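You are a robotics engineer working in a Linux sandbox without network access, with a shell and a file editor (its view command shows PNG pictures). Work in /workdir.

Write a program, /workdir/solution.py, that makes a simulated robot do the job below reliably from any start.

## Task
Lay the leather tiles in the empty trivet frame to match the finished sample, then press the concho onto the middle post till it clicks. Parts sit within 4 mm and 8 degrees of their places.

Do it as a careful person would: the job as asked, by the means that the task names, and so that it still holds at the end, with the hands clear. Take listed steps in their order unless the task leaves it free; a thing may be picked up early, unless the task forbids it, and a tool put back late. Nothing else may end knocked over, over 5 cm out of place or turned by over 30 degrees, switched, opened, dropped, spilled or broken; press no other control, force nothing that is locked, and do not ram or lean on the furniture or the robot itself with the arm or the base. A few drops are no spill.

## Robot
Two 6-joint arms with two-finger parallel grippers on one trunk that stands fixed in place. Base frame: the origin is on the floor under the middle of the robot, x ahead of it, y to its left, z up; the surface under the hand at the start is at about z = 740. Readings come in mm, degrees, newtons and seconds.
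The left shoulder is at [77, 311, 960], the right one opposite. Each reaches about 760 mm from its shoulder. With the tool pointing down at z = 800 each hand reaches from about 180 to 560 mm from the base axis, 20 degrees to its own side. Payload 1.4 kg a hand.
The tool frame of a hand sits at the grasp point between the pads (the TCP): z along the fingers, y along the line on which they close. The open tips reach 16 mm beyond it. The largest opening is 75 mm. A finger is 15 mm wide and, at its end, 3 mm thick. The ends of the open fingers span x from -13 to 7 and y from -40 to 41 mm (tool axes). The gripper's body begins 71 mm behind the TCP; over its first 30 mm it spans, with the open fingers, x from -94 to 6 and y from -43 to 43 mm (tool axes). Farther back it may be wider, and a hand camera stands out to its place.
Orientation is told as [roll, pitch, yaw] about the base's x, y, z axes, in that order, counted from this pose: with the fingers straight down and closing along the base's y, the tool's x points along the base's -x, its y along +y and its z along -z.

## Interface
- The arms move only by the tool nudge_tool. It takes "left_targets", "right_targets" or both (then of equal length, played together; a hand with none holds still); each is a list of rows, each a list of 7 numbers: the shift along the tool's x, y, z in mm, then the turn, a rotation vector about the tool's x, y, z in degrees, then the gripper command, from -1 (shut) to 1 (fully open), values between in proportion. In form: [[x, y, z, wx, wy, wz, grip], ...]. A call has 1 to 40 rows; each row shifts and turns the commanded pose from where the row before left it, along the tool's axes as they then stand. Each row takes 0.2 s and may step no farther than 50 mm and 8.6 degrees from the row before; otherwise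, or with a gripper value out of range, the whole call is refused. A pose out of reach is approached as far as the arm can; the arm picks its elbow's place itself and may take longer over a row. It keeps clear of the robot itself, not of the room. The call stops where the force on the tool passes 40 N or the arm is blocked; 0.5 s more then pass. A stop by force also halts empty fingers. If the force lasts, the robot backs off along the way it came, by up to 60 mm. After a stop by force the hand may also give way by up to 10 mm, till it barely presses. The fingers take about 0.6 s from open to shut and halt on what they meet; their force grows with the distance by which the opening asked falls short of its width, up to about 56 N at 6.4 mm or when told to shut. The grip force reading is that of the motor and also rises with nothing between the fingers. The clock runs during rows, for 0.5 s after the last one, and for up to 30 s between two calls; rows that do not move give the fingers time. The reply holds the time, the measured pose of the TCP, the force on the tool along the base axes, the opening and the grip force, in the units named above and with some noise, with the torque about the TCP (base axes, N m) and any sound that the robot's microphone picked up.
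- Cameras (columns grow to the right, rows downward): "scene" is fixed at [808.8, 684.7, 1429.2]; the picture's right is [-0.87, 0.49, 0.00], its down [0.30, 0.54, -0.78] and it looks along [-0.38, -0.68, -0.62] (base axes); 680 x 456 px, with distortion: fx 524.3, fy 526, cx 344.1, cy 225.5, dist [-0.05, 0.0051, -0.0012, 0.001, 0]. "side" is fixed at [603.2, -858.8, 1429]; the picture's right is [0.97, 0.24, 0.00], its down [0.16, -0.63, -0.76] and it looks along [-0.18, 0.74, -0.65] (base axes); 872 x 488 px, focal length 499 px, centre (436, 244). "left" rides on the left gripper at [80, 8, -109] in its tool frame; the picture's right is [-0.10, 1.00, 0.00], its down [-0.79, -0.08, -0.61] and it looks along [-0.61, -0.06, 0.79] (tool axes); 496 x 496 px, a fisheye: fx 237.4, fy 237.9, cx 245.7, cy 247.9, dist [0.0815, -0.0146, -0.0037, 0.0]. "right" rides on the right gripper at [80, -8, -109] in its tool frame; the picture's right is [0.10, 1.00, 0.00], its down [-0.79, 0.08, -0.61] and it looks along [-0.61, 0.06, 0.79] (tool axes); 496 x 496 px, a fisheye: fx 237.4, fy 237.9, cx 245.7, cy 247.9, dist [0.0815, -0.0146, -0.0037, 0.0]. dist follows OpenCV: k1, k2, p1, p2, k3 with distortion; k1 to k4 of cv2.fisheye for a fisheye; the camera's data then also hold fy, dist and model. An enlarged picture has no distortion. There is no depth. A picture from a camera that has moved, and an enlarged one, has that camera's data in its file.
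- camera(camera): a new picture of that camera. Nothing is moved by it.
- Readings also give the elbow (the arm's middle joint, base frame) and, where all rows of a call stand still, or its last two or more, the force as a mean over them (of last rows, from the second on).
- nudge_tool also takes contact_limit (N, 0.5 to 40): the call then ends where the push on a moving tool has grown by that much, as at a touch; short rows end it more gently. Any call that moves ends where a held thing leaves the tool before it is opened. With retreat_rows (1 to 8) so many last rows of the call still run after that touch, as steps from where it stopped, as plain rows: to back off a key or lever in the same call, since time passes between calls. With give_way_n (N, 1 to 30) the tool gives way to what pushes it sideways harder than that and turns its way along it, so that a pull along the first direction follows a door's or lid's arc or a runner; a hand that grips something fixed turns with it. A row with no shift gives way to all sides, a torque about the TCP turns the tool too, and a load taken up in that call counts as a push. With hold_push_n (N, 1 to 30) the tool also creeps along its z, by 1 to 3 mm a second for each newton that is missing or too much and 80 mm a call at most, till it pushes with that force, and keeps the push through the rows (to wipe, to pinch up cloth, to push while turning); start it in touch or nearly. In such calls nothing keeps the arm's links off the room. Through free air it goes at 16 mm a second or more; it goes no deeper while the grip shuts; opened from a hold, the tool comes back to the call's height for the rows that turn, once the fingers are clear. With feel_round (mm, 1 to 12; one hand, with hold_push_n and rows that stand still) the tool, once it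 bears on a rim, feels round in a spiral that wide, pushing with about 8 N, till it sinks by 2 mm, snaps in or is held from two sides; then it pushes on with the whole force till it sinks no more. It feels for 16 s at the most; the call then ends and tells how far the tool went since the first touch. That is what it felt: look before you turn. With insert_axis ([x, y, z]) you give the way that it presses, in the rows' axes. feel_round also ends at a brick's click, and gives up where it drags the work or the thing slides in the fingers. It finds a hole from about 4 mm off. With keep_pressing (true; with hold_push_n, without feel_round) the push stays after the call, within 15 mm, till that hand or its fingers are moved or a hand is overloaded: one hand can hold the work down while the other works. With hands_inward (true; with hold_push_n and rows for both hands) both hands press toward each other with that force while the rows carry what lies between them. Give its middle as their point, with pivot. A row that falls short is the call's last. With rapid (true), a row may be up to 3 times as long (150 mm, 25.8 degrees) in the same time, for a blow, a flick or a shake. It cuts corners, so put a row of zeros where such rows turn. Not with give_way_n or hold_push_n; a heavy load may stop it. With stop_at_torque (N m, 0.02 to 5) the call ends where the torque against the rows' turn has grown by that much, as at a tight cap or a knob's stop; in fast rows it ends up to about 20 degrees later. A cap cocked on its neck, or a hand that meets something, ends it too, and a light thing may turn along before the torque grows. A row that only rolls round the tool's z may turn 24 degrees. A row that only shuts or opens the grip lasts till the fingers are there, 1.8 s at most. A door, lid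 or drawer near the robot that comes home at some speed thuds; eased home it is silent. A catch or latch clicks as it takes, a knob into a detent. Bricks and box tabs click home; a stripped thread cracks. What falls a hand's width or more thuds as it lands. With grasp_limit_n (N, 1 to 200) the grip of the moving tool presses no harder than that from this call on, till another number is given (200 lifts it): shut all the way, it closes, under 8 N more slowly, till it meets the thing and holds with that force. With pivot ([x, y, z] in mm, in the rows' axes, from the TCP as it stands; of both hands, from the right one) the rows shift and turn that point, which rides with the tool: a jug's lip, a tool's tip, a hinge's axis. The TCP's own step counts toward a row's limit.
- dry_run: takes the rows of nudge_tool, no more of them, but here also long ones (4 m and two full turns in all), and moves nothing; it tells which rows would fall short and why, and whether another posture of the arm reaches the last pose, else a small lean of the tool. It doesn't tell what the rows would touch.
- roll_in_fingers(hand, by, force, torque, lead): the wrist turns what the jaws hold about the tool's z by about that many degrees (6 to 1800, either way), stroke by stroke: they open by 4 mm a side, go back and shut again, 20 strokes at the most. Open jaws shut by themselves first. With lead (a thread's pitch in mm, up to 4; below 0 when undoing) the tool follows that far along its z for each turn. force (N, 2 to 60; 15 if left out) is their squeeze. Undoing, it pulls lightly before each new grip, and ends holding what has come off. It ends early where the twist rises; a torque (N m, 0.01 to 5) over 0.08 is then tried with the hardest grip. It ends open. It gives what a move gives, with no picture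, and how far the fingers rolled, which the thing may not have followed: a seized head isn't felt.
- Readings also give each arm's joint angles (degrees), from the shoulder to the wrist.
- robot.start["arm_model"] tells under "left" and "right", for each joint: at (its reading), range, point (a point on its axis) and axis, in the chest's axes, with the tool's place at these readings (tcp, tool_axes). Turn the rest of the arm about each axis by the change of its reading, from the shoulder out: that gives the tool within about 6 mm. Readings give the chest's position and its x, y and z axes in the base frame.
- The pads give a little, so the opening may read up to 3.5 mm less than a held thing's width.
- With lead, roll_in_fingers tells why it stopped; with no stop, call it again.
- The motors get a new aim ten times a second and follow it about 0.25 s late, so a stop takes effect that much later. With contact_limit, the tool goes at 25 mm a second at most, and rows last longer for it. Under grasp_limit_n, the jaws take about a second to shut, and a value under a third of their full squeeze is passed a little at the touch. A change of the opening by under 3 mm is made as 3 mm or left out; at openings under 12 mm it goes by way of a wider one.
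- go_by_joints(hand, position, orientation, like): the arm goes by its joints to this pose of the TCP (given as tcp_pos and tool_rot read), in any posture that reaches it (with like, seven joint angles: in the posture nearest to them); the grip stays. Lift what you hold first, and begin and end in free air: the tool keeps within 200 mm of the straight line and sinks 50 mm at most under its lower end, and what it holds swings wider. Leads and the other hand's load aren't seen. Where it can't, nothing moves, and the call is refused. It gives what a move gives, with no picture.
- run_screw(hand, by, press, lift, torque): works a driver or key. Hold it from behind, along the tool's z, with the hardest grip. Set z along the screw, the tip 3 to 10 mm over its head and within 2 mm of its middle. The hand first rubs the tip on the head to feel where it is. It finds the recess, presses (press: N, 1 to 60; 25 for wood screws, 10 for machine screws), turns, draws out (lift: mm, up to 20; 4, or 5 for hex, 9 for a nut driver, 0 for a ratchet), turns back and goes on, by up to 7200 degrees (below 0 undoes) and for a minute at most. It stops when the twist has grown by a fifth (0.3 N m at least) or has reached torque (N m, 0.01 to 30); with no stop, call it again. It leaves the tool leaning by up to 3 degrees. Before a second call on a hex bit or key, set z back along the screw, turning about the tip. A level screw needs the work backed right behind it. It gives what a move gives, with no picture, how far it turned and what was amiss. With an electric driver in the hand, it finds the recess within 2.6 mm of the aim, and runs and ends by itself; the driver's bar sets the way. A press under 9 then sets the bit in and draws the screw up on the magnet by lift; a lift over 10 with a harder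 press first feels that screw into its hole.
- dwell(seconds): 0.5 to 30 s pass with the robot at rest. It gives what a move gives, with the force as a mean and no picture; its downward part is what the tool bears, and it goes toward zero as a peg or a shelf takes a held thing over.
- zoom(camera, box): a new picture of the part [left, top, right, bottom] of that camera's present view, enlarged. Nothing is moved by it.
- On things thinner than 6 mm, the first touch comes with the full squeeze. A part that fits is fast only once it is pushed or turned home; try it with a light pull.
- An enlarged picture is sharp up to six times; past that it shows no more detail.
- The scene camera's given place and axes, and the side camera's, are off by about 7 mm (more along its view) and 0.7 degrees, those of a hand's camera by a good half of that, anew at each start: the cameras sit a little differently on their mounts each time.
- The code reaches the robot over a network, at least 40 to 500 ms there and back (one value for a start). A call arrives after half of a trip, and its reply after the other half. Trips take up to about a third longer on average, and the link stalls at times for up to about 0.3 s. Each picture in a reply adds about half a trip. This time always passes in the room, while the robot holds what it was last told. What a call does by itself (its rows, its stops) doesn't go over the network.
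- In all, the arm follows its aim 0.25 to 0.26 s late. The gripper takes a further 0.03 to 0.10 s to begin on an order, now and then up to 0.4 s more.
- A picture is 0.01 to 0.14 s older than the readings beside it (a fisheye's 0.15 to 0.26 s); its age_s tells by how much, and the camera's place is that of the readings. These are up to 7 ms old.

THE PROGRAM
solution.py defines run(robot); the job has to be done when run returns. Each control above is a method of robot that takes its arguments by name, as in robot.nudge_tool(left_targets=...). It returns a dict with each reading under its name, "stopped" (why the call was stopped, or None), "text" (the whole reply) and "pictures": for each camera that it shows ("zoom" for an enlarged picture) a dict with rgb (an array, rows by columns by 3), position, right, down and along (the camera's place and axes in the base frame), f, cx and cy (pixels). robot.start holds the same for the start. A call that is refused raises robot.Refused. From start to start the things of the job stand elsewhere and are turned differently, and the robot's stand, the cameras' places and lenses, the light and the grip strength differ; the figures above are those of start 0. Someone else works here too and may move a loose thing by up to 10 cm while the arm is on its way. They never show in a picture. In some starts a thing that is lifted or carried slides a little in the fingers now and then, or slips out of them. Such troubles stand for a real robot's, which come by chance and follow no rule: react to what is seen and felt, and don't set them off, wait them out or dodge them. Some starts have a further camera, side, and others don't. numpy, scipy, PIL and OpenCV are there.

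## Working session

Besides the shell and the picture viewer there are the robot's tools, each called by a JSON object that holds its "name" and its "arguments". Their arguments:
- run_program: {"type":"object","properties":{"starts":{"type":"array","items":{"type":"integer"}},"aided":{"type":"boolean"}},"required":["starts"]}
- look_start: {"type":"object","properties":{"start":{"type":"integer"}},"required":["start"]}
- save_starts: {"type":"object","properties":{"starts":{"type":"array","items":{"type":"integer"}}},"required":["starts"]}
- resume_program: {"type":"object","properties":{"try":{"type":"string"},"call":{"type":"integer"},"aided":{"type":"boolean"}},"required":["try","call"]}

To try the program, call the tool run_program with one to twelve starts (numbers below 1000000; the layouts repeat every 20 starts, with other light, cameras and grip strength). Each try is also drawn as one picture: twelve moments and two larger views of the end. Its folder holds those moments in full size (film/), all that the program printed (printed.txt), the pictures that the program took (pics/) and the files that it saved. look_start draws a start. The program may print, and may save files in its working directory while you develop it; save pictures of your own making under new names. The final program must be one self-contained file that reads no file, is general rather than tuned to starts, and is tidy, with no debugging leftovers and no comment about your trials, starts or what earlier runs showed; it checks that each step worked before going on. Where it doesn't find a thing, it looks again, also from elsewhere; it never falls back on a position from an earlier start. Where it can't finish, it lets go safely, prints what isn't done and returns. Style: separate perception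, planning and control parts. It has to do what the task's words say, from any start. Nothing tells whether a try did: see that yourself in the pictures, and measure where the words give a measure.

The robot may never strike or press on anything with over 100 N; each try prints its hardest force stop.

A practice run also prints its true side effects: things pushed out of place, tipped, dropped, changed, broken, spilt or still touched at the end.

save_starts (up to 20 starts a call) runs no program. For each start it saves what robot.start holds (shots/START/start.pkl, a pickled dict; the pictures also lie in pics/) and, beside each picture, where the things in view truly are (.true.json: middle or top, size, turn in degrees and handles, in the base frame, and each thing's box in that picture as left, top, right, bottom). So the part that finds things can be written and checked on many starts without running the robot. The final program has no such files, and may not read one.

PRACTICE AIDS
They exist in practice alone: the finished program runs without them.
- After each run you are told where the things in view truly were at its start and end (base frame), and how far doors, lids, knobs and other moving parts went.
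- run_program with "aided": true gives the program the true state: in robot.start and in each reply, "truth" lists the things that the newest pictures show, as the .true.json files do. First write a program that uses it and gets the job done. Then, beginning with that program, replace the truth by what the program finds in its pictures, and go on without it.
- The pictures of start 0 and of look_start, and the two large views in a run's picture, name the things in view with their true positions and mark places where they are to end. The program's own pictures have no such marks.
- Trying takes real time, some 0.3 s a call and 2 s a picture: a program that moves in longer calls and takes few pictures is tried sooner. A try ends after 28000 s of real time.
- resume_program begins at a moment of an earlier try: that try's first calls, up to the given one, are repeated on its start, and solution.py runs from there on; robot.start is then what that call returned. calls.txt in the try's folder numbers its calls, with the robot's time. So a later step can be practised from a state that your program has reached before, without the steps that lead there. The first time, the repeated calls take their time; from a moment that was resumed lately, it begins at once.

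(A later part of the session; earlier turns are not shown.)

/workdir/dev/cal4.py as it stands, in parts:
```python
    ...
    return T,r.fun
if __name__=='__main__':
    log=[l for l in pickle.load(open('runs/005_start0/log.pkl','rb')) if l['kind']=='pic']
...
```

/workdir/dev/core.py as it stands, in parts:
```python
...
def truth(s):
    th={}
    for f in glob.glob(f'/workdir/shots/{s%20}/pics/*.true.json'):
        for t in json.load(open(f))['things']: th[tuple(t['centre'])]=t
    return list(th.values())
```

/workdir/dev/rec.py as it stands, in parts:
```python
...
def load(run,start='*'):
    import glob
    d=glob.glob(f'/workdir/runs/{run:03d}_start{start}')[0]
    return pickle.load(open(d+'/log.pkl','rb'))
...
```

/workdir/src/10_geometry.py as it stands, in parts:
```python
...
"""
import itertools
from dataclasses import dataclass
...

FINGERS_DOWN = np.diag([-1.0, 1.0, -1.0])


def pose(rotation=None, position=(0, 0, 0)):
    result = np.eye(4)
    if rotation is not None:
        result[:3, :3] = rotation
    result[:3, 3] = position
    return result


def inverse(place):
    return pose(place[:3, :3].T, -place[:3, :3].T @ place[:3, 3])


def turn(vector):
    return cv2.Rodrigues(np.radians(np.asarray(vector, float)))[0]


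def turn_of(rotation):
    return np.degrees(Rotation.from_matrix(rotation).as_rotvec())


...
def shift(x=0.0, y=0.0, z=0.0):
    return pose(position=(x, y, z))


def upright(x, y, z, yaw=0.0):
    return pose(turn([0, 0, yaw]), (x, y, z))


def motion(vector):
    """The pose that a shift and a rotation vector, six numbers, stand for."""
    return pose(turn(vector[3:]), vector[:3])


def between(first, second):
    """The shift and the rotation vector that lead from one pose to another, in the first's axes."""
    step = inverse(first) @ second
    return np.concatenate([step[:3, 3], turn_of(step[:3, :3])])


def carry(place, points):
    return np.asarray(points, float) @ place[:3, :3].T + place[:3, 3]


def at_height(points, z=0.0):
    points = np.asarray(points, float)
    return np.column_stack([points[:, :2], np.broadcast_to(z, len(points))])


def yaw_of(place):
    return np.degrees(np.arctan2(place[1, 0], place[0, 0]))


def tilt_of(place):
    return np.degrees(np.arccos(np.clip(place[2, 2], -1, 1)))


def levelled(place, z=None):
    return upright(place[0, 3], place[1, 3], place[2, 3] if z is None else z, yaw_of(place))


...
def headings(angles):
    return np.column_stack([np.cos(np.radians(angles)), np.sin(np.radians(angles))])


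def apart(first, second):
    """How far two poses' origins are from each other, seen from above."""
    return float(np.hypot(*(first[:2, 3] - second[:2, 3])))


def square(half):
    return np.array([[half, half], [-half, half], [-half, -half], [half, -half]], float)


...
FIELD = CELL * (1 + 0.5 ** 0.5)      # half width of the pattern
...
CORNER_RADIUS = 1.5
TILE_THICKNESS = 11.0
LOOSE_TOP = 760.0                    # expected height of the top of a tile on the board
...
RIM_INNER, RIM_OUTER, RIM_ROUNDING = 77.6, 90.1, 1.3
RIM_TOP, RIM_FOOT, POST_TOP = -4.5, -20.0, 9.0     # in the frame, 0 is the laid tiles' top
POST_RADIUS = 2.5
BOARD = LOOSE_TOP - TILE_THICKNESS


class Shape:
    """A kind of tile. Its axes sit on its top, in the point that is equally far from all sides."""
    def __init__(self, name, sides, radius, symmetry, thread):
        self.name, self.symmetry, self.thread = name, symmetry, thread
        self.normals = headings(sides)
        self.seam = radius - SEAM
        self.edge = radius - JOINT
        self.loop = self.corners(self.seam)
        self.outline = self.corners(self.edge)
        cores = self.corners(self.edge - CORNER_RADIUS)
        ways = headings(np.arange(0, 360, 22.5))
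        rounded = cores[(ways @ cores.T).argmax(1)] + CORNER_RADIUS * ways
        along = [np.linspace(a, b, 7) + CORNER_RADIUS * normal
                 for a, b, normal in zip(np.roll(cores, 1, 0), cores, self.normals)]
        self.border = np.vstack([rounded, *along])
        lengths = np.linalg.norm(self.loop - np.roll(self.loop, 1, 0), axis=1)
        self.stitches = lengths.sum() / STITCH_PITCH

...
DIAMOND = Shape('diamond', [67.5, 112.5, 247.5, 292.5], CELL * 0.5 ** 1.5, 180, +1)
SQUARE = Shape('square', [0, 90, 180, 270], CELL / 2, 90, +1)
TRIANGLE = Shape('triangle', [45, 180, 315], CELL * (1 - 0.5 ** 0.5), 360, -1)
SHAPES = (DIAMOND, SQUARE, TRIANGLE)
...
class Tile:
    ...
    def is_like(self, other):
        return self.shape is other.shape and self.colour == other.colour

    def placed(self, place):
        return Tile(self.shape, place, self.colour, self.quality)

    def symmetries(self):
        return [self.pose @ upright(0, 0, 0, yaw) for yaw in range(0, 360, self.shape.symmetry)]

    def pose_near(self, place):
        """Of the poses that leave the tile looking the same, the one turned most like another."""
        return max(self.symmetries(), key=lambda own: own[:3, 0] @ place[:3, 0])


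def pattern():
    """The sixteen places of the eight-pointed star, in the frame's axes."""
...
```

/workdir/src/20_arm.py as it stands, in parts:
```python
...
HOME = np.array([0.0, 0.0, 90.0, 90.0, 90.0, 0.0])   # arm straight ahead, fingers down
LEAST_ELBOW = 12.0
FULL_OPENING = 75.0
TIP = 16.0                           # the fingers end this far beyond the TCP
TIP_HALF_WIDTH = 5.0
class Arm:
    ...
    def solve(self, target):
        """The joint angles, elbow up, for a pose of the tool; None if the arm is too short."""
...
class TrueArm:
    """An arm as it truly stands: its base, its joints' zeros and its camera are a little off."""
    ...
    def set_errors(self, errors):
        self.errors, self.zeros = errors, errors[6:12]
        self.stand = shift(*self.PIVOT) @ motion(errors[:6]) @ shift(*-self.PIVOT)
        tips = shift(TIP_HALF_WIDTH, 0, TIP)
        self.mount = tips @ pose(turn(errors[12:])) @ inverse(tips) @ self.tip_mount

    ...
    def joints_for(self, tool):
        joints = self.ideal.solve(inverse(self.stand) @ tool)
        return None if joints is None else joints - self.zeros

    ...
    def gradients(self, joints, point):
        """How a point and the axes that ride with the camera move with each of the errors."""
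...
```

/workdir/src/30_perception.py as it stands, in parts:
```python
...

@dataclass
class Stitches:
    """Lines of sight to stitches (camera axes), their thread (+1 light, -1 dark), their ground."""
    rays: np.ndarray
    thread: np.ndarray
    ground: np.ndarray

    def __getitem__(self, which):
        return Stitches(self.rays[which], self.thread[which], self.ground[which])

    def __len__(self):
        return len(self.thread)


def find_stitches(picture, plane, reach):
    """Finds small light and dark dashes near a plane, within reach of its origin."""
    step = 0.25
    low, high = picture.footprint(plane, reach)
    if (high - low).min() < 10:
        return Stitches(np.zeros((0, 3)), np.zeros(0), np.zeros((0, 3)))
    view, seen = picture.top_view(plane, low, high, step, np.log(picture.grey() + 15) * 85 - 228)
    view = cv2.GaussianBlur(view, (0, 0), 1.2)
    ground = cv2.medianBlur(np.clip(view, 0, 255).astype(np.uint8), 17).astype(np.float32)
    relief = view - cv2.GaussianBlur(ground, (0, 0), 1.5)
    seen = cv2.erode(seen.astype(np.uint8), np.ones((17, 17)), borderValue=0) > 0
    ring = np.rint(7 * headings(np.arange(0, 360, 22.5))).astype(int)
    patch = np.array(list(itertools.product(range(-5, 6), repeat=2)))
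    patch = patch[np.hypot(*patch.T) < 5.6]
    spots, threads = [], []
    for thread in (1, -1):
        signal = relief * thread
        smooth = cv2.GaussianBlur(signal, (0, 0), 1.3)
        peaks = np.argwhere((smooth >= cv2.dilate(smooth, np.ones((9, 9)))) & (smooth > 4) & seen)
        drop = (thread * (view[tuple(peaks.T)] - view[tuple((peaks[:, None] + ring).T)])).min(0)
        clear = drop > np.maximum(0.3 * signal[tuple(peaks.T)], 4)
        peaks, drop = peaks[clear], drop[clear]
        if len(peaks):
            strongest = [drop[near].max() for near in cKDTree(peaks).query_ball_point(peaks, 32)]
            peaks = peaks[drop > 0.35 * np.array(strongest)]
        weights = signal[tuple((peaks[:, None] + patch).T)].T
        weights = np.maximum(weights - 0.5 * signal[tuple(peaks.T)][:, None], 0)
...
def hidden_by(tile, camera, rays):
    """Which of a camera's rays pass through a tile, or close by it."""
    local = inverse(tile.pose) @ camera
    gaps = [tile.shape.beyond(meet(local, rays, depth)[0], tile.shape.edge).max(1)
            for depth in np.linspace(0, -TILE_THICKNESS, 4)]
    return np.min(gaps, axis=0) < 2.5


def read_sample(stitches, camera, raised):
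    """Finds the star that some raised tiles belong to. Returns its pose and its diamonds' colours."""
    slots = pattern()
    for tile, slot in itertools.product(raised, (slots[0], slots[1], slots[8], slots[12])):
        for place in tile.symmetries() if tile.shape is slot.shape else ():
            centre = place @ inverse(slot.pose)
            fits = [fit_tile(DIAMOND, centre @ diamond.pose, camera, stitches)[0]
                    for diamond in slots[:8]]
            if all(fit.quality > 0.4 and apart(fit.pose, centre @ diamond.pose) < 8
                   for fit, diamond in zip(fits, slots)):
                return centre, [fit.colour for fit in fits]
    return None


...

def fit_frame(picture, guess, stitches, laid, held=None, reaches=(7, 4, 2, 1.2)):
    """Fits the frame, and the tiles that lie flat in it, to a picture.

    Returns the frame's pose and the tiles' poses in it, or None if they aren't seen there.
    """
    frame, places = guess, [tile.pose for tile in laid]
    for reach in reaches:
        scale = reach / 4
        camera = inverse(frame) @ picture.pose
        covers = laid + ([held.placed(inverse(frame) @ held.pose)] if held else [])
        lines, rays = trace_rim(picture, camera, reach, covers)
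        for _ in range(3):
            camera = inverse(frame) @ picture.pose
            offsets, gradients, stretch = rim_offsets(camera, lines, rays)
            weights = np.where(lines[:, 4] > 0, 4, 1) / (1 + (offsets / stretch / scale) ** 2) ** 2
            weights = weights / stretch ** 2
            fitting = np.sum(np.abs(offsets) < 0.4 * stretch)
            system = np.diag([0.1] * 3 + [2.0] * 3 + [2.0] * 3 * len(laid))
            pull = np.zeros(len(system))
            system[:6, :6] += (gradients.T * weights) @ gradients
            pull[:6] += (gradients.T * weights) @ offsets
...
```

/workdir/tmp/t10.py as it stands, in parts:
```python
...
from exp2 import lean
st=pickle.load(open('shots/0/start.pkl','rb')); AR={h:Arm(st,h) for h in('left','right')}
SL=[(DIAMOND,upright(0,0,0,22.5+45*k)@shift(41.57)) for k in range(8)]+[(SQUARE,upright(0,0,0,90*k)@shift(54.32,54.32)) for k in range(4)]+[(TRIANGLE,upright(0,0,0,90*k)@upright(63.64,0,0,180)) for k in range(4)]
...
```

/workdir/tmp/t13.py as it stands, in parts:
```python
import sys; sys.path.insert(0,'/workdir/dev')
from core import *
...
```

View /workdir/tmp/a.png

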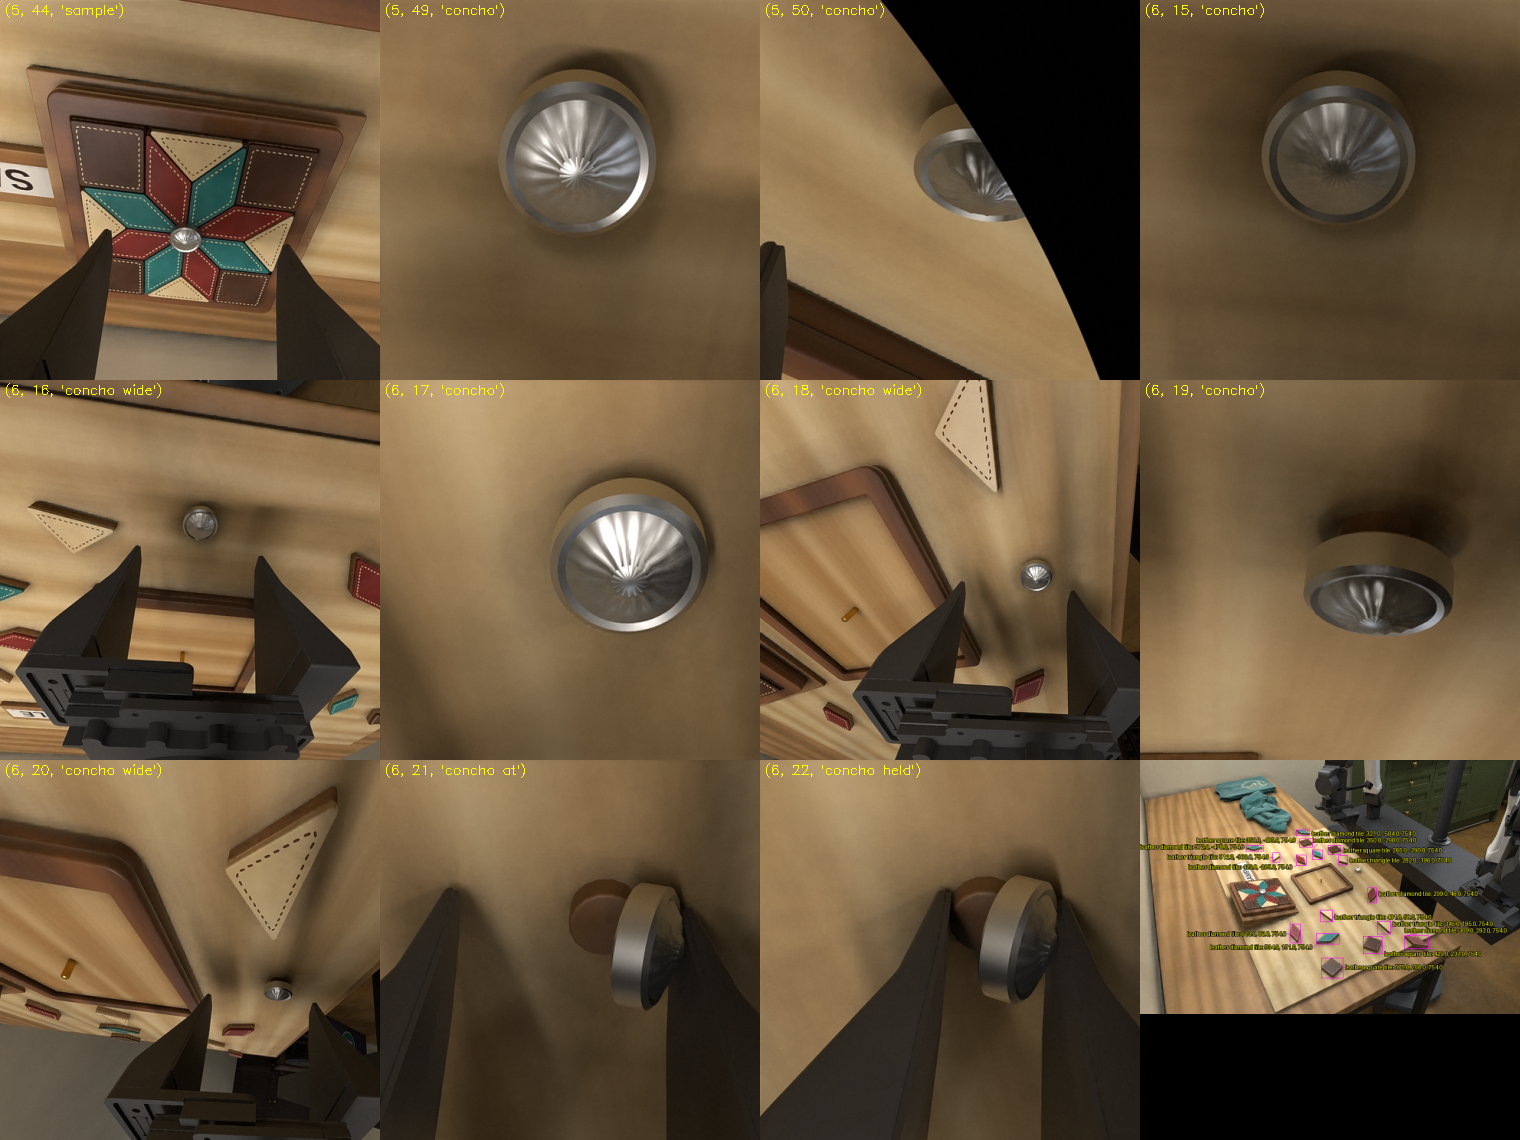

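```bash
cd /workdir && python - <<'E'
s=open('src/20_arm.py').read()
a=s.index('@dataclass\nclass Sighting')
s=s[:a]+'''@dataclass
class Sighting:
    """A thing's pose in the axes of an arm's camera, and its height if it lies level."""
    arm: TrueArm
    joints: np.ndarray
    seen: np.ndarray
    thing: object
    height: float = None

    def place(self):
        return self.arm.camera(self.joints) @ self.seen


def calibrate(arms, sightings):
    """Finds the arms' errors that make all sightings of level things agree."""
    sightings = [sighting for sighting in sightings if sighting.height is not None]
    marks = {sighting.thing: levelled(sighting.place(), sighting.height) for sighting in sightings}
    things, size = list(marks), len(TrueArm.SPREAD)
    spread = np.concatenate([*[TrueArm.SPREAD] * len(arms), [1e3] * 3 * len(things)])
    noise = np.array([1.0, 1.0, 0.6, 0.4, 0.4, 0.35])
    for tolerance in (60.0, 20.0, 8.0, 5.0, 5.0):
        state = np.concatenate([*[arm.errors for arm in arms], np.zeros(3 * len(things))])
        system, pull = np.diag(spread ** -2.0), state * spread ** -2.0
        for sighting in sightings:
            place, due = sighting.place(), marks[sighting.thing]
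            misfit = np.concatenate([(place - due)[:3, 3], turn_of(place[:3, :3] @ due[:3, :3].T)])
            rows = np.hstack([sighting.arm.gradients(sighting.joints, place[:3, 3]),
                              -np.eye(6)[:, [0, 1, 5]]])
            misfit, rows = misfit / noise, rows / noise[:, None]
            weight = 1 / (1 + misfit @ misfit / tolerance ** 2) ** 2
            columns = np.r_[size * arms.index(sighting.arm) + np.arange(size),
                            size * len(arms) + 3 * things.index(sighting.thing) + np.arange(3)]
            system[np.ix_(columns, columns)] += weight * rows.T @ rows
            pull[columns] += weight * rows.T @ misfit
        state = state - np.linalg.solve(system, pull)
        for index, arm in enumerate(arms):
            arm.set_errors(state[index * size:(index + 1) * size])
        for thing, (x, y, yaw) in zip(things, state[size * len(arms):].reshape(-1, 3)):
            marks[thing] = shift(x, y) @ marks[thing] @ upright(0, 0, 0, yaw)
'''
s=s.replace("LEAST_ELBOW = 12.0","LEAST_ELBOW = 24.0                   # any straighter, and the arm has no reach to spare")
open('src/20_arm.py','w').write(s)

s=open('src/10_geometry.py').read()
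s=s.replace('''FINGERS_DOWN = np.diag([-1.0, 1.0, -1.0])
''','''FINGERS_DOWN = np.diag([-1.0, 1.0, -1.0])
WAYS = np.column_stack([np.cos(np.arange(16) * np.pi / 8), np.sin(np.arange(16) * np.pi / 8)])
''')
s=s.replace('''        ways = headings(np.arange(0, 360, 22.5))
        rounded = cores[(ways @ cores.T).argmax(1)] + CORNER_RADIUS * ways
        along = [np.linspace(a, b, 7) + CORNER_RADIUS * normal
                 for a, b, normal in zip(np.roll(cores, 1, 0), cores, self.normals)]
        self.border = np.vstack([rounded, *along])
''','''        self.border = cores[(WAYS @ cores.T).argmax(1)] + CORNER_RADIUS * WAYS
''')
s=s.replace('''def between(first''','''def leaning(yaw, pitch, roll=0.0):
    """The tool's rotation with the fingers down, swung forward by pitch and turned by yaw."""
    return turn([0, 0, yaw]) @ turn([0, -pitch, 0]) @ turn([roll, 0, 0]) @ FINGERS_DOWN


def between(first''')
s=s.replace('''BOARD = LOOSE_TOP - TILE_THICKNESS
''','''BOARD = LOOSE_TOP - TILE_THICKNESS
SAMPLE_HALF_WIDTH = 105.0
CONCHO_RADIUS = 12.2
''')
open('src/10_geometry.py','w').write(s)

s=open('src/30_perception.py').read()
s=s.replace("ring = np.rint(7 * headings(np.arange(0, 360, 22.5))).astype(int)","ring = np.rint(7 * WAYS).astype(int)")
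s=s.replace('''            centre = place @ inverse(slot.pose)
''','''            centre = place @ inverse(slot.pose)
            centre = centre @ upright(0, 0, 0, -90 * round(yaw_of(centre) / 90))
''')
s=s.replace('''    frame, places = guess, [tile.pose for tile in laid]
    for reach in reaches:
        scale = reach / 4
        camera = inverse(frame) @ picture.pose
        covers = laid + ([held.placed(inverse(frame) @ held.pose)] if held else [])
''','''    frame, places = guess, [tile.pose for tile in laid]
    for tile in others:
        stitches = stitches[~hidden_by(tile, picture.pose, stitches.rays)]
    for reach in reaches:
        scale = reach / 4
        camera = inverse(frame) @ picture.pose
        covers = laid + [tile.placed(inverse(frame) @ tile.pose) for tile in others]
''').replace("def fit_frame(picture, guess, stitches, laid, held=None,","def fit_frame(picture, guess, stitches, laid, others,")
open('src/30_perception.py','w').write(s)
E
cat > src/40_planning.py <<'E'

# ======================================================================================
# Planning
# ======================================================================================

HOVER = 25.0                # a pose is looked at and approached from this far above it
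PINCH = 4.6                 # the fingertips take a tile this far below its top
SPARE_OPENING = 14.0        # the fingers come down this much wider than what they take
RELEASE_OPENING = 6.0       # and let go by opening this much
ENTRY_GAP = 2.6             # a tile comes down this far from its neighbours, then slides home
LEAST_SLACK = 7.0
VIEW_DISTANCE = 290.0
ROBOT_FRONT, ROBOT_PLATE = 150.0, 930.0


@dataclass(eq=False)
class Frame:
    pose: np.ndarray


class Bench:
    """What is known of the things on the table."""

    def __init__(self):
        self.loose = []         # tiles that are still to be laid, in the base frame
        self.slots = pattern()
        self.laid = {}          # for each filled slot its tile, in the frame's axes
        self.frame = self.sample = self.concho = None
        self.spots = []         # places on the board that a tile was taken from

    def open_slots(self):
        return [slot for slot in self.slots if slot not in self.laid]

    def is_on_sample(self, place):
        return (self.sample is not None
                and np.abs((inverse(self.sample) @ place)[:2, 3]).max() < FIELD + 10)

    def is_on_frame(self, place, margin=0.0):
        return (self.frame is not None
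                and np.abs((inverse(self.frame.pose) @ place)[:2, 3]).max() < RIM_OUTER + margin)

    def slot_of(self, tile):
        """The slot that a tile, given in the frame's axes, properly lies in, if any."""
        if abs(tile.pose[2, 3]) > 1.5 or tilt_of(tile.pose) > 2.5:
            return None
        for slot in self.slots:
            miss = between(slot.pose, tile.pose_near(slot.pose))
            if tile.is_like(slot) and np.hypot(*miss[:2]) < 3.0 and abs(miss[5]) < 6:
                return slot
        return None

    def lacking(self):
        """Whether some open slots have no known tile."""
        slots = self.open_slots()
        return any(sum(map(slot.is_like, self.loose)) < sum(map(slot.is_like, slots))
                   for slot in slots)

    def obstacles(self, without=None, margin=0.0):
        blocks = [(shift(ROBOT_FRONT - 500), square(500), ROBOT_PLATE)]
        tiles = [tile for tile in self.loose if tile is not without]
        if self.frame is not None:
            tiles += [tile.placed(self.frame.pose @ tile.pose) for tile in self.laid.values()]
            bar = square(1) * [(RIM_OUTER - RIM_INNER) / 2, RIM_OUTER]
            middle = shift((RIM_OUTER + RIM_INNER) / 2)
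            blocks += [(self.frame.pose @ upright(0, 0, 0, yaw) @ middle, bar, RIM_TOP)
                       for yaw in range(0, 360, 90)]
            blocks.append((self.frame.pose, POST_RADIUS * WAYS, POST_TOP))
        if self.sample is not None:
            blocks += [(self.sample, square(SAMPLE_HALF_WIDTH), 0), (self.sample, 15 * WAYS, 15)]
        if self.concho is not None:
            blocks.append((self.concho, (CONCHO_RADIUS + 5) * WAYS, 5))
        return Obstacles(blocks + [(tile.pose, tile.shape.border, 0) for tile in tiles], margin)


class Obstacles:
    """Convex prisms, each given by a pose, an outline and the height of its top."""

    def __init__(self, blocks, margin):
        self.planes = np.array([
            np.vstack([np.column_stack([at_height(WAYS), -(WAYS @ outline.T).max(1) - margin]),
                       [0, 0, 1, -top]]) @ inverse(place) for place, outline, top in blocks])

    def gap(self, points):
        return (self.planes[..., :3] @ points.T + self.planes[..., 3:]).max(1).min()


@functools.lru_cache(maxsize=None)
def hand_points(opening):
    """Points of the fingers, the gripper's body and the camera, in the tool's axes."""
    fingers = [(x, side * (opening / 2 + thickness), TIP - height)
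               for height in (0, 3, 7, 12, 20, 40) for side in (-1, 1)
               for thickness in (0, 3 + height / 4)
               for x in np.linspace(-min(TIP_HALF_WIDTH + height / 2, 13),
                                    min(TIP_HALF_WIDTH + height / 2.5, 7.5), 3)]
    body = itertools.product((-94, -50, 6), (-43, 0, 43), [-71])
    camera = itertools.product((60, 105), (-30, 0, 30), [-90])
    return np.array([*fingers, *body, *camera], float)


def underside(tile):
    return carry(tile.pose, at_height(np.vstack([tile.shape.border, [0, 0]]), -TILE_THICKNESS))


@dataclass(eq=False)
class Grip:
    """The tool's pose in the axes of what it takes, the width that it takes, and its risk."""
    pose: np.ndarray
    width: float
    cost: float


@functools.lru_cache(maxsize=None)
def grips_for(shape, rolls=(0,)):
    """Pinches across a tile's middle; the tool leans about the closing line to reach farther."""
    closings = {DIAMOND: (67.5, 112.5), SQUARE: (90,), TRIANGLE: (0, 180)}[shape]
    grips = []
    for closing, pitch, roll in itertools.product(closings, (0, 10, 20, 30, 38), rolls):
        line = headings([closing])[0]
        extent = shape.border @ line
        depth = PINCH - 3 * np.sin(np.radians(pitch)) + abs(roll) / 4
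        tips = pose(leaning(closing - 90, pitch, roll),
                    (*line * (extent.max() + extent.min()) / 2, -depth))
        grips.append(Grip(tips @ shift(z=-TIP), round(np.ptp(extent), 1),
                          (pitch / 10) ** 2 + 2 * abs(roll)))
    return grips


def strain(arm, tool):
    """Grows as a pose of the tool, or the hovering pose above it, nears the arm's limits."""
    slack = min(arm.slack(tool), arm.slack(shift(z=HOVER) @ tool))
    return 80 / slack if slack > LEAST_SLACK else np.inf


def pick_cost(arm, tile, grip, obstacles):
    """The cost of taking a tile with a grip, and which of its alike poses to take it by."""
    options = [(np.inf, tile.pose)]
    for place in tile.symmetries():
        cost = strain(arm, place @ grip.pose)
        if cost < np.inf:
            gap = obstacles.gap(carry(place @ grip.pose, hand_points(grip.width + SPARE_OPENING)))
            options.append((cost + 20 / gap if gap > 1 else np.inf, place))
    return min(options, key=lambda option: option[0])


def put_cost(arm, target, hold, opening, obstacles):
    """The cost of bringing a held tile to a target, and which of its alike poses to aim at."""
    options = [(np.inf, target.pose)]
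    for place in target.symmetries():
        tool = place @ inverse(hold)
        cost = strain(arm, tool)
        if cost < np.inf and obstacles.gap(carry(shift(z=8) @ tool, hand_points(opening))) > 0:
            touching = obstacles.gap(carry(tool, hand_points(opening + RELEASE_OPENING))) < 2
            options.append((cost + 4 * touching, place))
    return min(options, key=lambda option: option[0])


@dataclass
class Move:
    """A tile to take, by which arm and grip, and the slot or the spot on the board to lay it in."""
    cost: float
    arm: TrueArm = None
    tile: Tile = None
    place: np.ndarray = None
    grip: Grip = None
    slot: Tile = None
    spot: Tile = None


class Planner:
    """Chooses the next move for the bench as it stands."""

    def __init__(self, arms, bench, failures):
        self.arms, self.bench, self.failures = arms, bench, failures
        self.obstacles = functools.lru_cache(maxsize=None)(bench.obstacles)
        self.pick_cost = functools.lru_cache(maxsize=None)(self.pick_cost)
        self.slot_cost = functools.lru_cache(maxsize=None)(self.slot_cost)

    def pick_cost(self, arm, tile, grip, origin):
        cost, place = pick_cost(arm, tile, grip, self.obstacles(origin))
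        return cost + grip.cost + 15 * self.failures[arm, grip], place

    def slot_cost(self, arm, slot, grip):
        target = slot.placed(self.bench.frame.pose @ slot.pose)
        return put_cost(arm, target, inverse(grip.pose), grip.width, self.obstacles(None))[0]

    def direct(self, tile, slot, origin=None):
        moves = [Move(np.inf)]
        for arm, grip in itertools.product(self.arms, grips_for(tile.shape)):
            if self.slot_cost(arm, slot, grip) < np.inf:
                cost, place = self.pick_cost(arm, tile, grip, origin or tile)
                cost += self.slot_cost(arm, slot, grip)
                moves.append(Move(cost, arm, tile, place, grip, slot))
        return min(moves, key=lambda move: move.cost)

    def free_spots(self, tile):
        """The tile laid on the board in all ways that keep it well clear of other things."""
        spots = [tile.placed(upright(*spot[:2, 3], LOOSE_TOP, yaw))
                 for spot in self.bench.spots for yaw in range(0, tile.shape.symmetry, 30)]
        return [spot for spot in spots if self.obstacles(tile).gap(underside(spot)) > 12]

    def relay(self, tile, slot):
        """The move to a spot on the board from which a tile can go on to its slot."""
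        grips = itertools.product(self.arms, grips_for(tile.shape, (0, -6, 6)))
        picks = [(*self.pick_cost(arm, tile, grip, tile), arm, grip) for arm, grip in grips]
        picks = sorted((pick for pick in picks if pick[0] < np.inf), key=lambda pick: pick[0])[:8]
        moves = [Move(np.inf)]
        for spot in self.free_spots(tile) if picks else ():
            onward = min(self.direct(spot, slot, tile).cost, 200 + abs(spot.pose[1, 3]))
            for cost, place, arm, grip in picks:
                cost += put_cost(arm, spot, inverse(grip.pose), grip.width, self.obstacles(tile))[0]
                moves.append(Move(cost + onward, arm, tile, place, grip, spot=spot))
        return min(moves, key=lambda move: move.cost)

    def next_move(self):
        """Strays on the frame go first, then the star, round it, and then the tiles about it."""
        tiles, slots = self.bench.loose, self.bench.open_slots()
        moves = [[self.direct(tile, slot) if tile.is_like(slot) else None for slot in slots]
                 for tile in tiles]
        costs = np.reshape([min(move.cost, 500) if move else 1e4 for row in moves for move in row],
                           (len(tiles), len(slots)))
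        pairs = [(not self.bench.is_on_frame(tiles[row].pose, 20), slots[column].shape is not DIAMOND,
                  moves[row][column].cost == np.inf, column, row)
                 for row, column in zip(*linear_sum_assignment(costs)) if moves[row][column]]
        for *_, indirect, column, row in sorted(pairs):
            move = self.relay(tiles[row], slots[column]) if indirect else moves[row][column]
            if move.cost < np.inf:
                return move
        return None


def entry_for(target, neighbours):
    """The pose nearest to a target at which a tile passes its neighbours and the post freely."""
    steps = np.arange(-12, 12.1, 0.25)
    offsets = np.array(list(itertools.product(steps, steps)))
    own = (carry(target.pose, at_height(target.shape.border))[:, :2] @ WAYS.T).max(0)
    outlines = [POST_RADIUS * WAYS] + [carry(tile.pose, at_height(tile.shape.border))[:, :2]
                                       for tile in neighbours]
    gaps = np.min([((outline @ WAYS.T).min(0) - own - offsets @ WAYS.T).max(1)
                   for outline in outlines], axis=0)
    cost = np.hypot(*offsets.T) + 10 * np.maximum(ENTRY_GAP - gaps, 0)
    return shift(*offsets[cost.argmin()]) @ target.pose


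def release_height(tool, opening, obstacles):
    """How far above a pose the tool has to stay so that its opening fingers touch nothing."""
    points = np.vstack([hand_points(opening), hand_points(opening + RELEASE_OPENING)])
    for rise in np.arange(0, 9, 0.25):
        if obstacles.gap(carry(shift(z=rise) @ tool, points)) > 0.8:
            break
    return rise


def viewpoint(arm, point, obstacles, distance=VIEW_DISTANCE, swing=0.0):
    """The most upright pose of the tool from which its camera sees a point clear of the fingers."""
    x, y = np.asarray(point[:2]) - arm.ideal.base
    for pitch in (0, 8, 16, 24, 32, 40, 48):
        for side in (0, -40, 40):
            rotation = leaning(np.degrees(np.arctan2(y, x)) + swing + side, pitch)
            sight = arm.mount[:3, 3] + distance * turn([0, -8, 0])[:, 2]
            tool = pose(rotation, point - rotation @ sight)
            if arm.slack(tool) > 5 and obstacles.gap(carry(tool, hand_points(FULL_OPENING))) > 15:
                return tool
    return None


def line(start, goal, step):
    """Poses on the straight way from one pose to another, at most a step apart."""
    way = between(start, goal)
    count = int(max(np.linalg.norm(way[:3]) / step, np.linalg.norm(way[3:]) / 5)) + 1
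    return [start @ motion(way * part) for part in np.arange(1, count + 1) / count]


def arc(arm, start, goal):
    """Poses on the way on which all joints turn evenly."""
    first, last = arm.joints_for(start), arm.joints_for(goal)
    count = int(max(np.abs(last - first).max() / 4, apart(start, goal) / 25)) + 1
    return [arm.tool(joints) for joints in np.linspace(first, last, count + 1)[1:]]


def raised(arm, tool, height):
    """A pose lifted by some height, and drawn toward the arm's base as far as its reach needs."""
    inward = arm.ideal.base - tool[:2, 3]
    for back in range(0, 101, 5):
        lifted = shift(*inward * back / np.linalg.norm(inward), height) @ tool
        if arm.slack(lifted) > 3:
            return lifted
    return tool


def route(arm, start, goal, points, obstacles):
    """The lowest way from one pose to another on which the points stay well above all things."""
    best = (-np.inf, None)
    for level in (25, 40, 60, 90, 130, 180):
        ends = [raised(arm, end, max(LOOSE_TOP + level - carry(end, points)[:, 2].min(), 0))
                for end in (start, goal)]
        across = arc(arm, *ends)
        swept = np.vstack([carry(tool, points) for tool in across])
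        gap = min(obstacles.gap(swept), swept[:, 2].min() - LOOSE_TOP)
        if gap > best[0]:
            best = (gap, line(start, ends[0], 12) + across + line(ends[1], goal, 10))
        if gap > 14:
            break
    return best[1]
E
sed -i 's/^import itertools$/import collections\nimport functools\nimport itertools/' src/10_geometry.py
cat > tmp/t14.py <<'E'
import sys; sys.path.insert(0,'/workdir/dev')
from core import *
st=pickle.load(open('shots/0/start.pkl','rb'))
arms=[TrueArm(st,h) for h in('left','right')]
def tiles_of(s):
    out=[];n={1:0,-1:0}
    for t in truth(s):
        sh=[x for x in SHAPES if x.name in t['name']][0]
        yaw=t['yaw']+{DIAMOND:0,SQUARE:45,TRIANGLE:180}[sh]
        T=upright(*t['centre'][:2],760,yaw)@shift(-1.95 if sh is TRIANGLE else 0)
        out.append(Tile(sh,T,''))
    D=sorted([t for t in out if t.shape is DIAMOND],key=lambda t:-t.pose[1,3])
    rng=np.random.default_rng(s)
    for side,(a,b) in ((D[:4],('red','teal')),(D[4:],('teal','red'))):
        k=rng.integers(4)
        for i,t in enumerate(side): t.colour=b if i==k else a
    return out
def frame_of(s,tiles):
    best=None
    for x in (375,425,475):
        for y in range(-105,96,10):
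            pts=np.vstack([carry(t.pose,at_height(t.shape.border))[:,:2] for t in tiles])
            d=min((np.abs(pts-[x,y]).max(1)-90).min(),(np.abs(pts-[x+220,y]).max(1)-100).min(),np.hypot(*(pts-[x-160,y]).T).min()-13)
            if best is None or d>best[0]: best=(d,x,y)
    return best
if __name__=='__main__':
  for s in range(20):
    b=Bench(); b.loose=tiles_of(s); d,x,y=frame_of(s,b.loose)
    b.frame=Frame(upright(x,y,769)); b.sample=pose(turn([0,-14,0]),(x+220,y,790)); b.concho=shift(x-160,y,765)
    for k,sl in enumerate(b.slots[:8]): sl.colour='red' if k%2==0 else 'teal'
    out=[];t0=time.time()
    for it in range(25):
        if not b.open_slots(): break
        m=Planner(arms,b,collections.Counter()).next_move()
        if m is None: out.append('STUCK '+str([(t.shape.name,t.pose[:2,3].round()) for t in b.loose])); break
        b.loose.remove(m.tile); b.spots.append(m.tile.pose)
        pit=round(tilt_of(m.grip.pose@pose(FINGERS_DOWN)))
        if m.slot: b.laid[m.slot]=m.slot
        else: b.loose.append(m.spot)
        out.append('%s%s%s:%d'%('LR'[arms.index(m.arm)],b.slots.index(m.slot) if m.slot else '*RELAY*','',pit))
    print(s,len(truth(s)),(round(d),x,y),' '.join(out),round(time.time()-t0,1))
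E
python tmp/t14.py
```

```text
0 16 (49, 475, -105) R0:20 R1:10 L2:20 R3:20 L4:30 R5:20 R7:10 L*RELAY*:38 R6:10 L8:30 L9:10 R10:0 R11:10 R12:30 L13:20 R14:0 R15:10 1.5
1 16 (47, 475, 45) L0:10 L1:30 L2:20 R3:20 R4:20 R5:20 L6:20 L7:20 L8:20 L9:0 R10:0 R11:20 L12:38 L13:10 L14:10 R15:10 1.3
2 16 (58, 425, -65) L0:20 L1:20 L2:20 R3:20 L4:0 R5:20 R6:10 R7:10 L8:20 L9:0 R10:0 R11:0 R12:10 L13:10 L14:10 R15:0 1.4
3 16 (22, 375, -5) L0:0 L1:20 L2:20 R3:20 L4:0 R5:0 R6:0 R7:0 L8:10 L9:0 R10:0 R11:10 R12:10 L13:10 L14:0 R15:0 1.5
4 16 (38, 475, -85) R0:10 L1:30 L2:20 R3:20 L4:30 R5:20 R6:0 R7:10 R8:20 R9:0 R10:0 R11:10 R12:20 L13:20 R14:0 R15:0 1.3
5 16 (37, 425, -85) R0:10 L1:20 L2:20 R3:20 L4:0 R5:20 R6:0 R7:10 L8:30 L9:10 R10:0 R11:10 R12:30 L13:10 L14:10 R15:10 1.4
6 16 (38, 475, -45) R0:30 L1:20 L2:20 R3:20 L4:20 R5:20 R6:10 R7:0 L8:30 L9:0 R10:0 R11:10 R12:20 L13:10 L14:10 R15:0 1.3
7 16 (32, 475, -95) R0:30 L1:30 L2:20 R3:20 L4:30 R5:20 R6:0 R7:10 R8:20 L9:10 R10:0 R11:10 R12:0 L13:20 R14:0 L*RELAY*:0 R15:10 1.6
8 16 (22, 425, 45) L0:10 L1:20 L2:20 R3:20 L4:0 R5:20 R6:10 L7:10 L8:10 L9:0 R10:10 L11:20 R12:30 L13:0 L14:0 R15:10 1.5
9 16 (39, 475, -15) L0:30 L1:20 L2:20 R3:20 L4:0 R5:20 R6:10 R7:0 L8:20 L9:0 R10:0 R11:20 L12:38 R13:20 L14:10 R15:10 1.3
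10 16 (17, 375, -105) L0:20 R1:10 L2:20 R3:20 R4:20 R5:0 R6:0 R7:0 L8:20 L9:0 R10:0 R11:0 R12:10 L13:20 R14:10 R15:0 1.5
11 16 (42, 425, -25) L0:0 L1:20 L2:20 R3:20 L4:20 R5:20 R6:10 R7:0 L8:10 L9:0 R10:0 R11:10 L12:20 L13:10 R14:10 R15:10 1.5
12 16 (43, 475, 25) L0:0 L1:20 L2:20 R3:20 L4:10 R5:20 R6:0 L7:30 L8:20 L9:0 L10:10 R11:20 R12:38 R13:30 L14:10 L15:20 1.4
13 16 (48, 425, -15) L0:0 L1:20 L2:20 R3:20 L4:0 R5:20 R6:10 R7:0 L8:10 L9:0 R10:0 R11:10 R12:10 L13:0 R14:20 R15:0 1.5
14 16 (49, 475, 55) L0:10 L1:20 L2:20 R3:20 R4:20 L5:0 L6:10 L7:20 L8:10 L9:0 R10:10 L11:20 R12:38 L13:30 L14:10 L15:20 1.3
15 16 (38, 475, 45) L0:10 L1:20 L2:20 R3:20 R4:20 R5:20 L6:20 L7:20 L8:10 L9:0 R10:10 R11:20 R12:38 L13:10 L14:10 R15:10 1.3
16 16 (48, 475, -65) L0:38 L1:20 L2:20 R3:20 L4:20 R5:20 R6:10 R7:10 R8:20 L9:10 R10:0 R11:10 R12:38 R13:10 R14:10 L15:38 1.3
17 16 (54, 425, 45) L0:10 L1:0 L2:20 R3:20 R4:20 R5:20 L6:0 R*RELAY*:6 R7:0 L8:10 L9:0 R10:0 L11:20 R12:20 R13:20 L14:10 L15:10 1.7
18 16 (31, 475, 5) L0:20 L1:20 L2:30 R3:20 L4:0 R5:20 R6:0 R7:20 L8:20 L9:0 R10:0 R11:20 R12:30 L13:10 R14:10 L15:20 1.3
19 16 (38, 475, -75) R0:10 R1:20 L2:20 L3:20 L4:20 R5:20 L6:30 R7:10 R8:20 L9:10 R10:0 R11:10 L13:20 R14:0 R15:10 L*RELAY*:21 R12:20 1.5
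```

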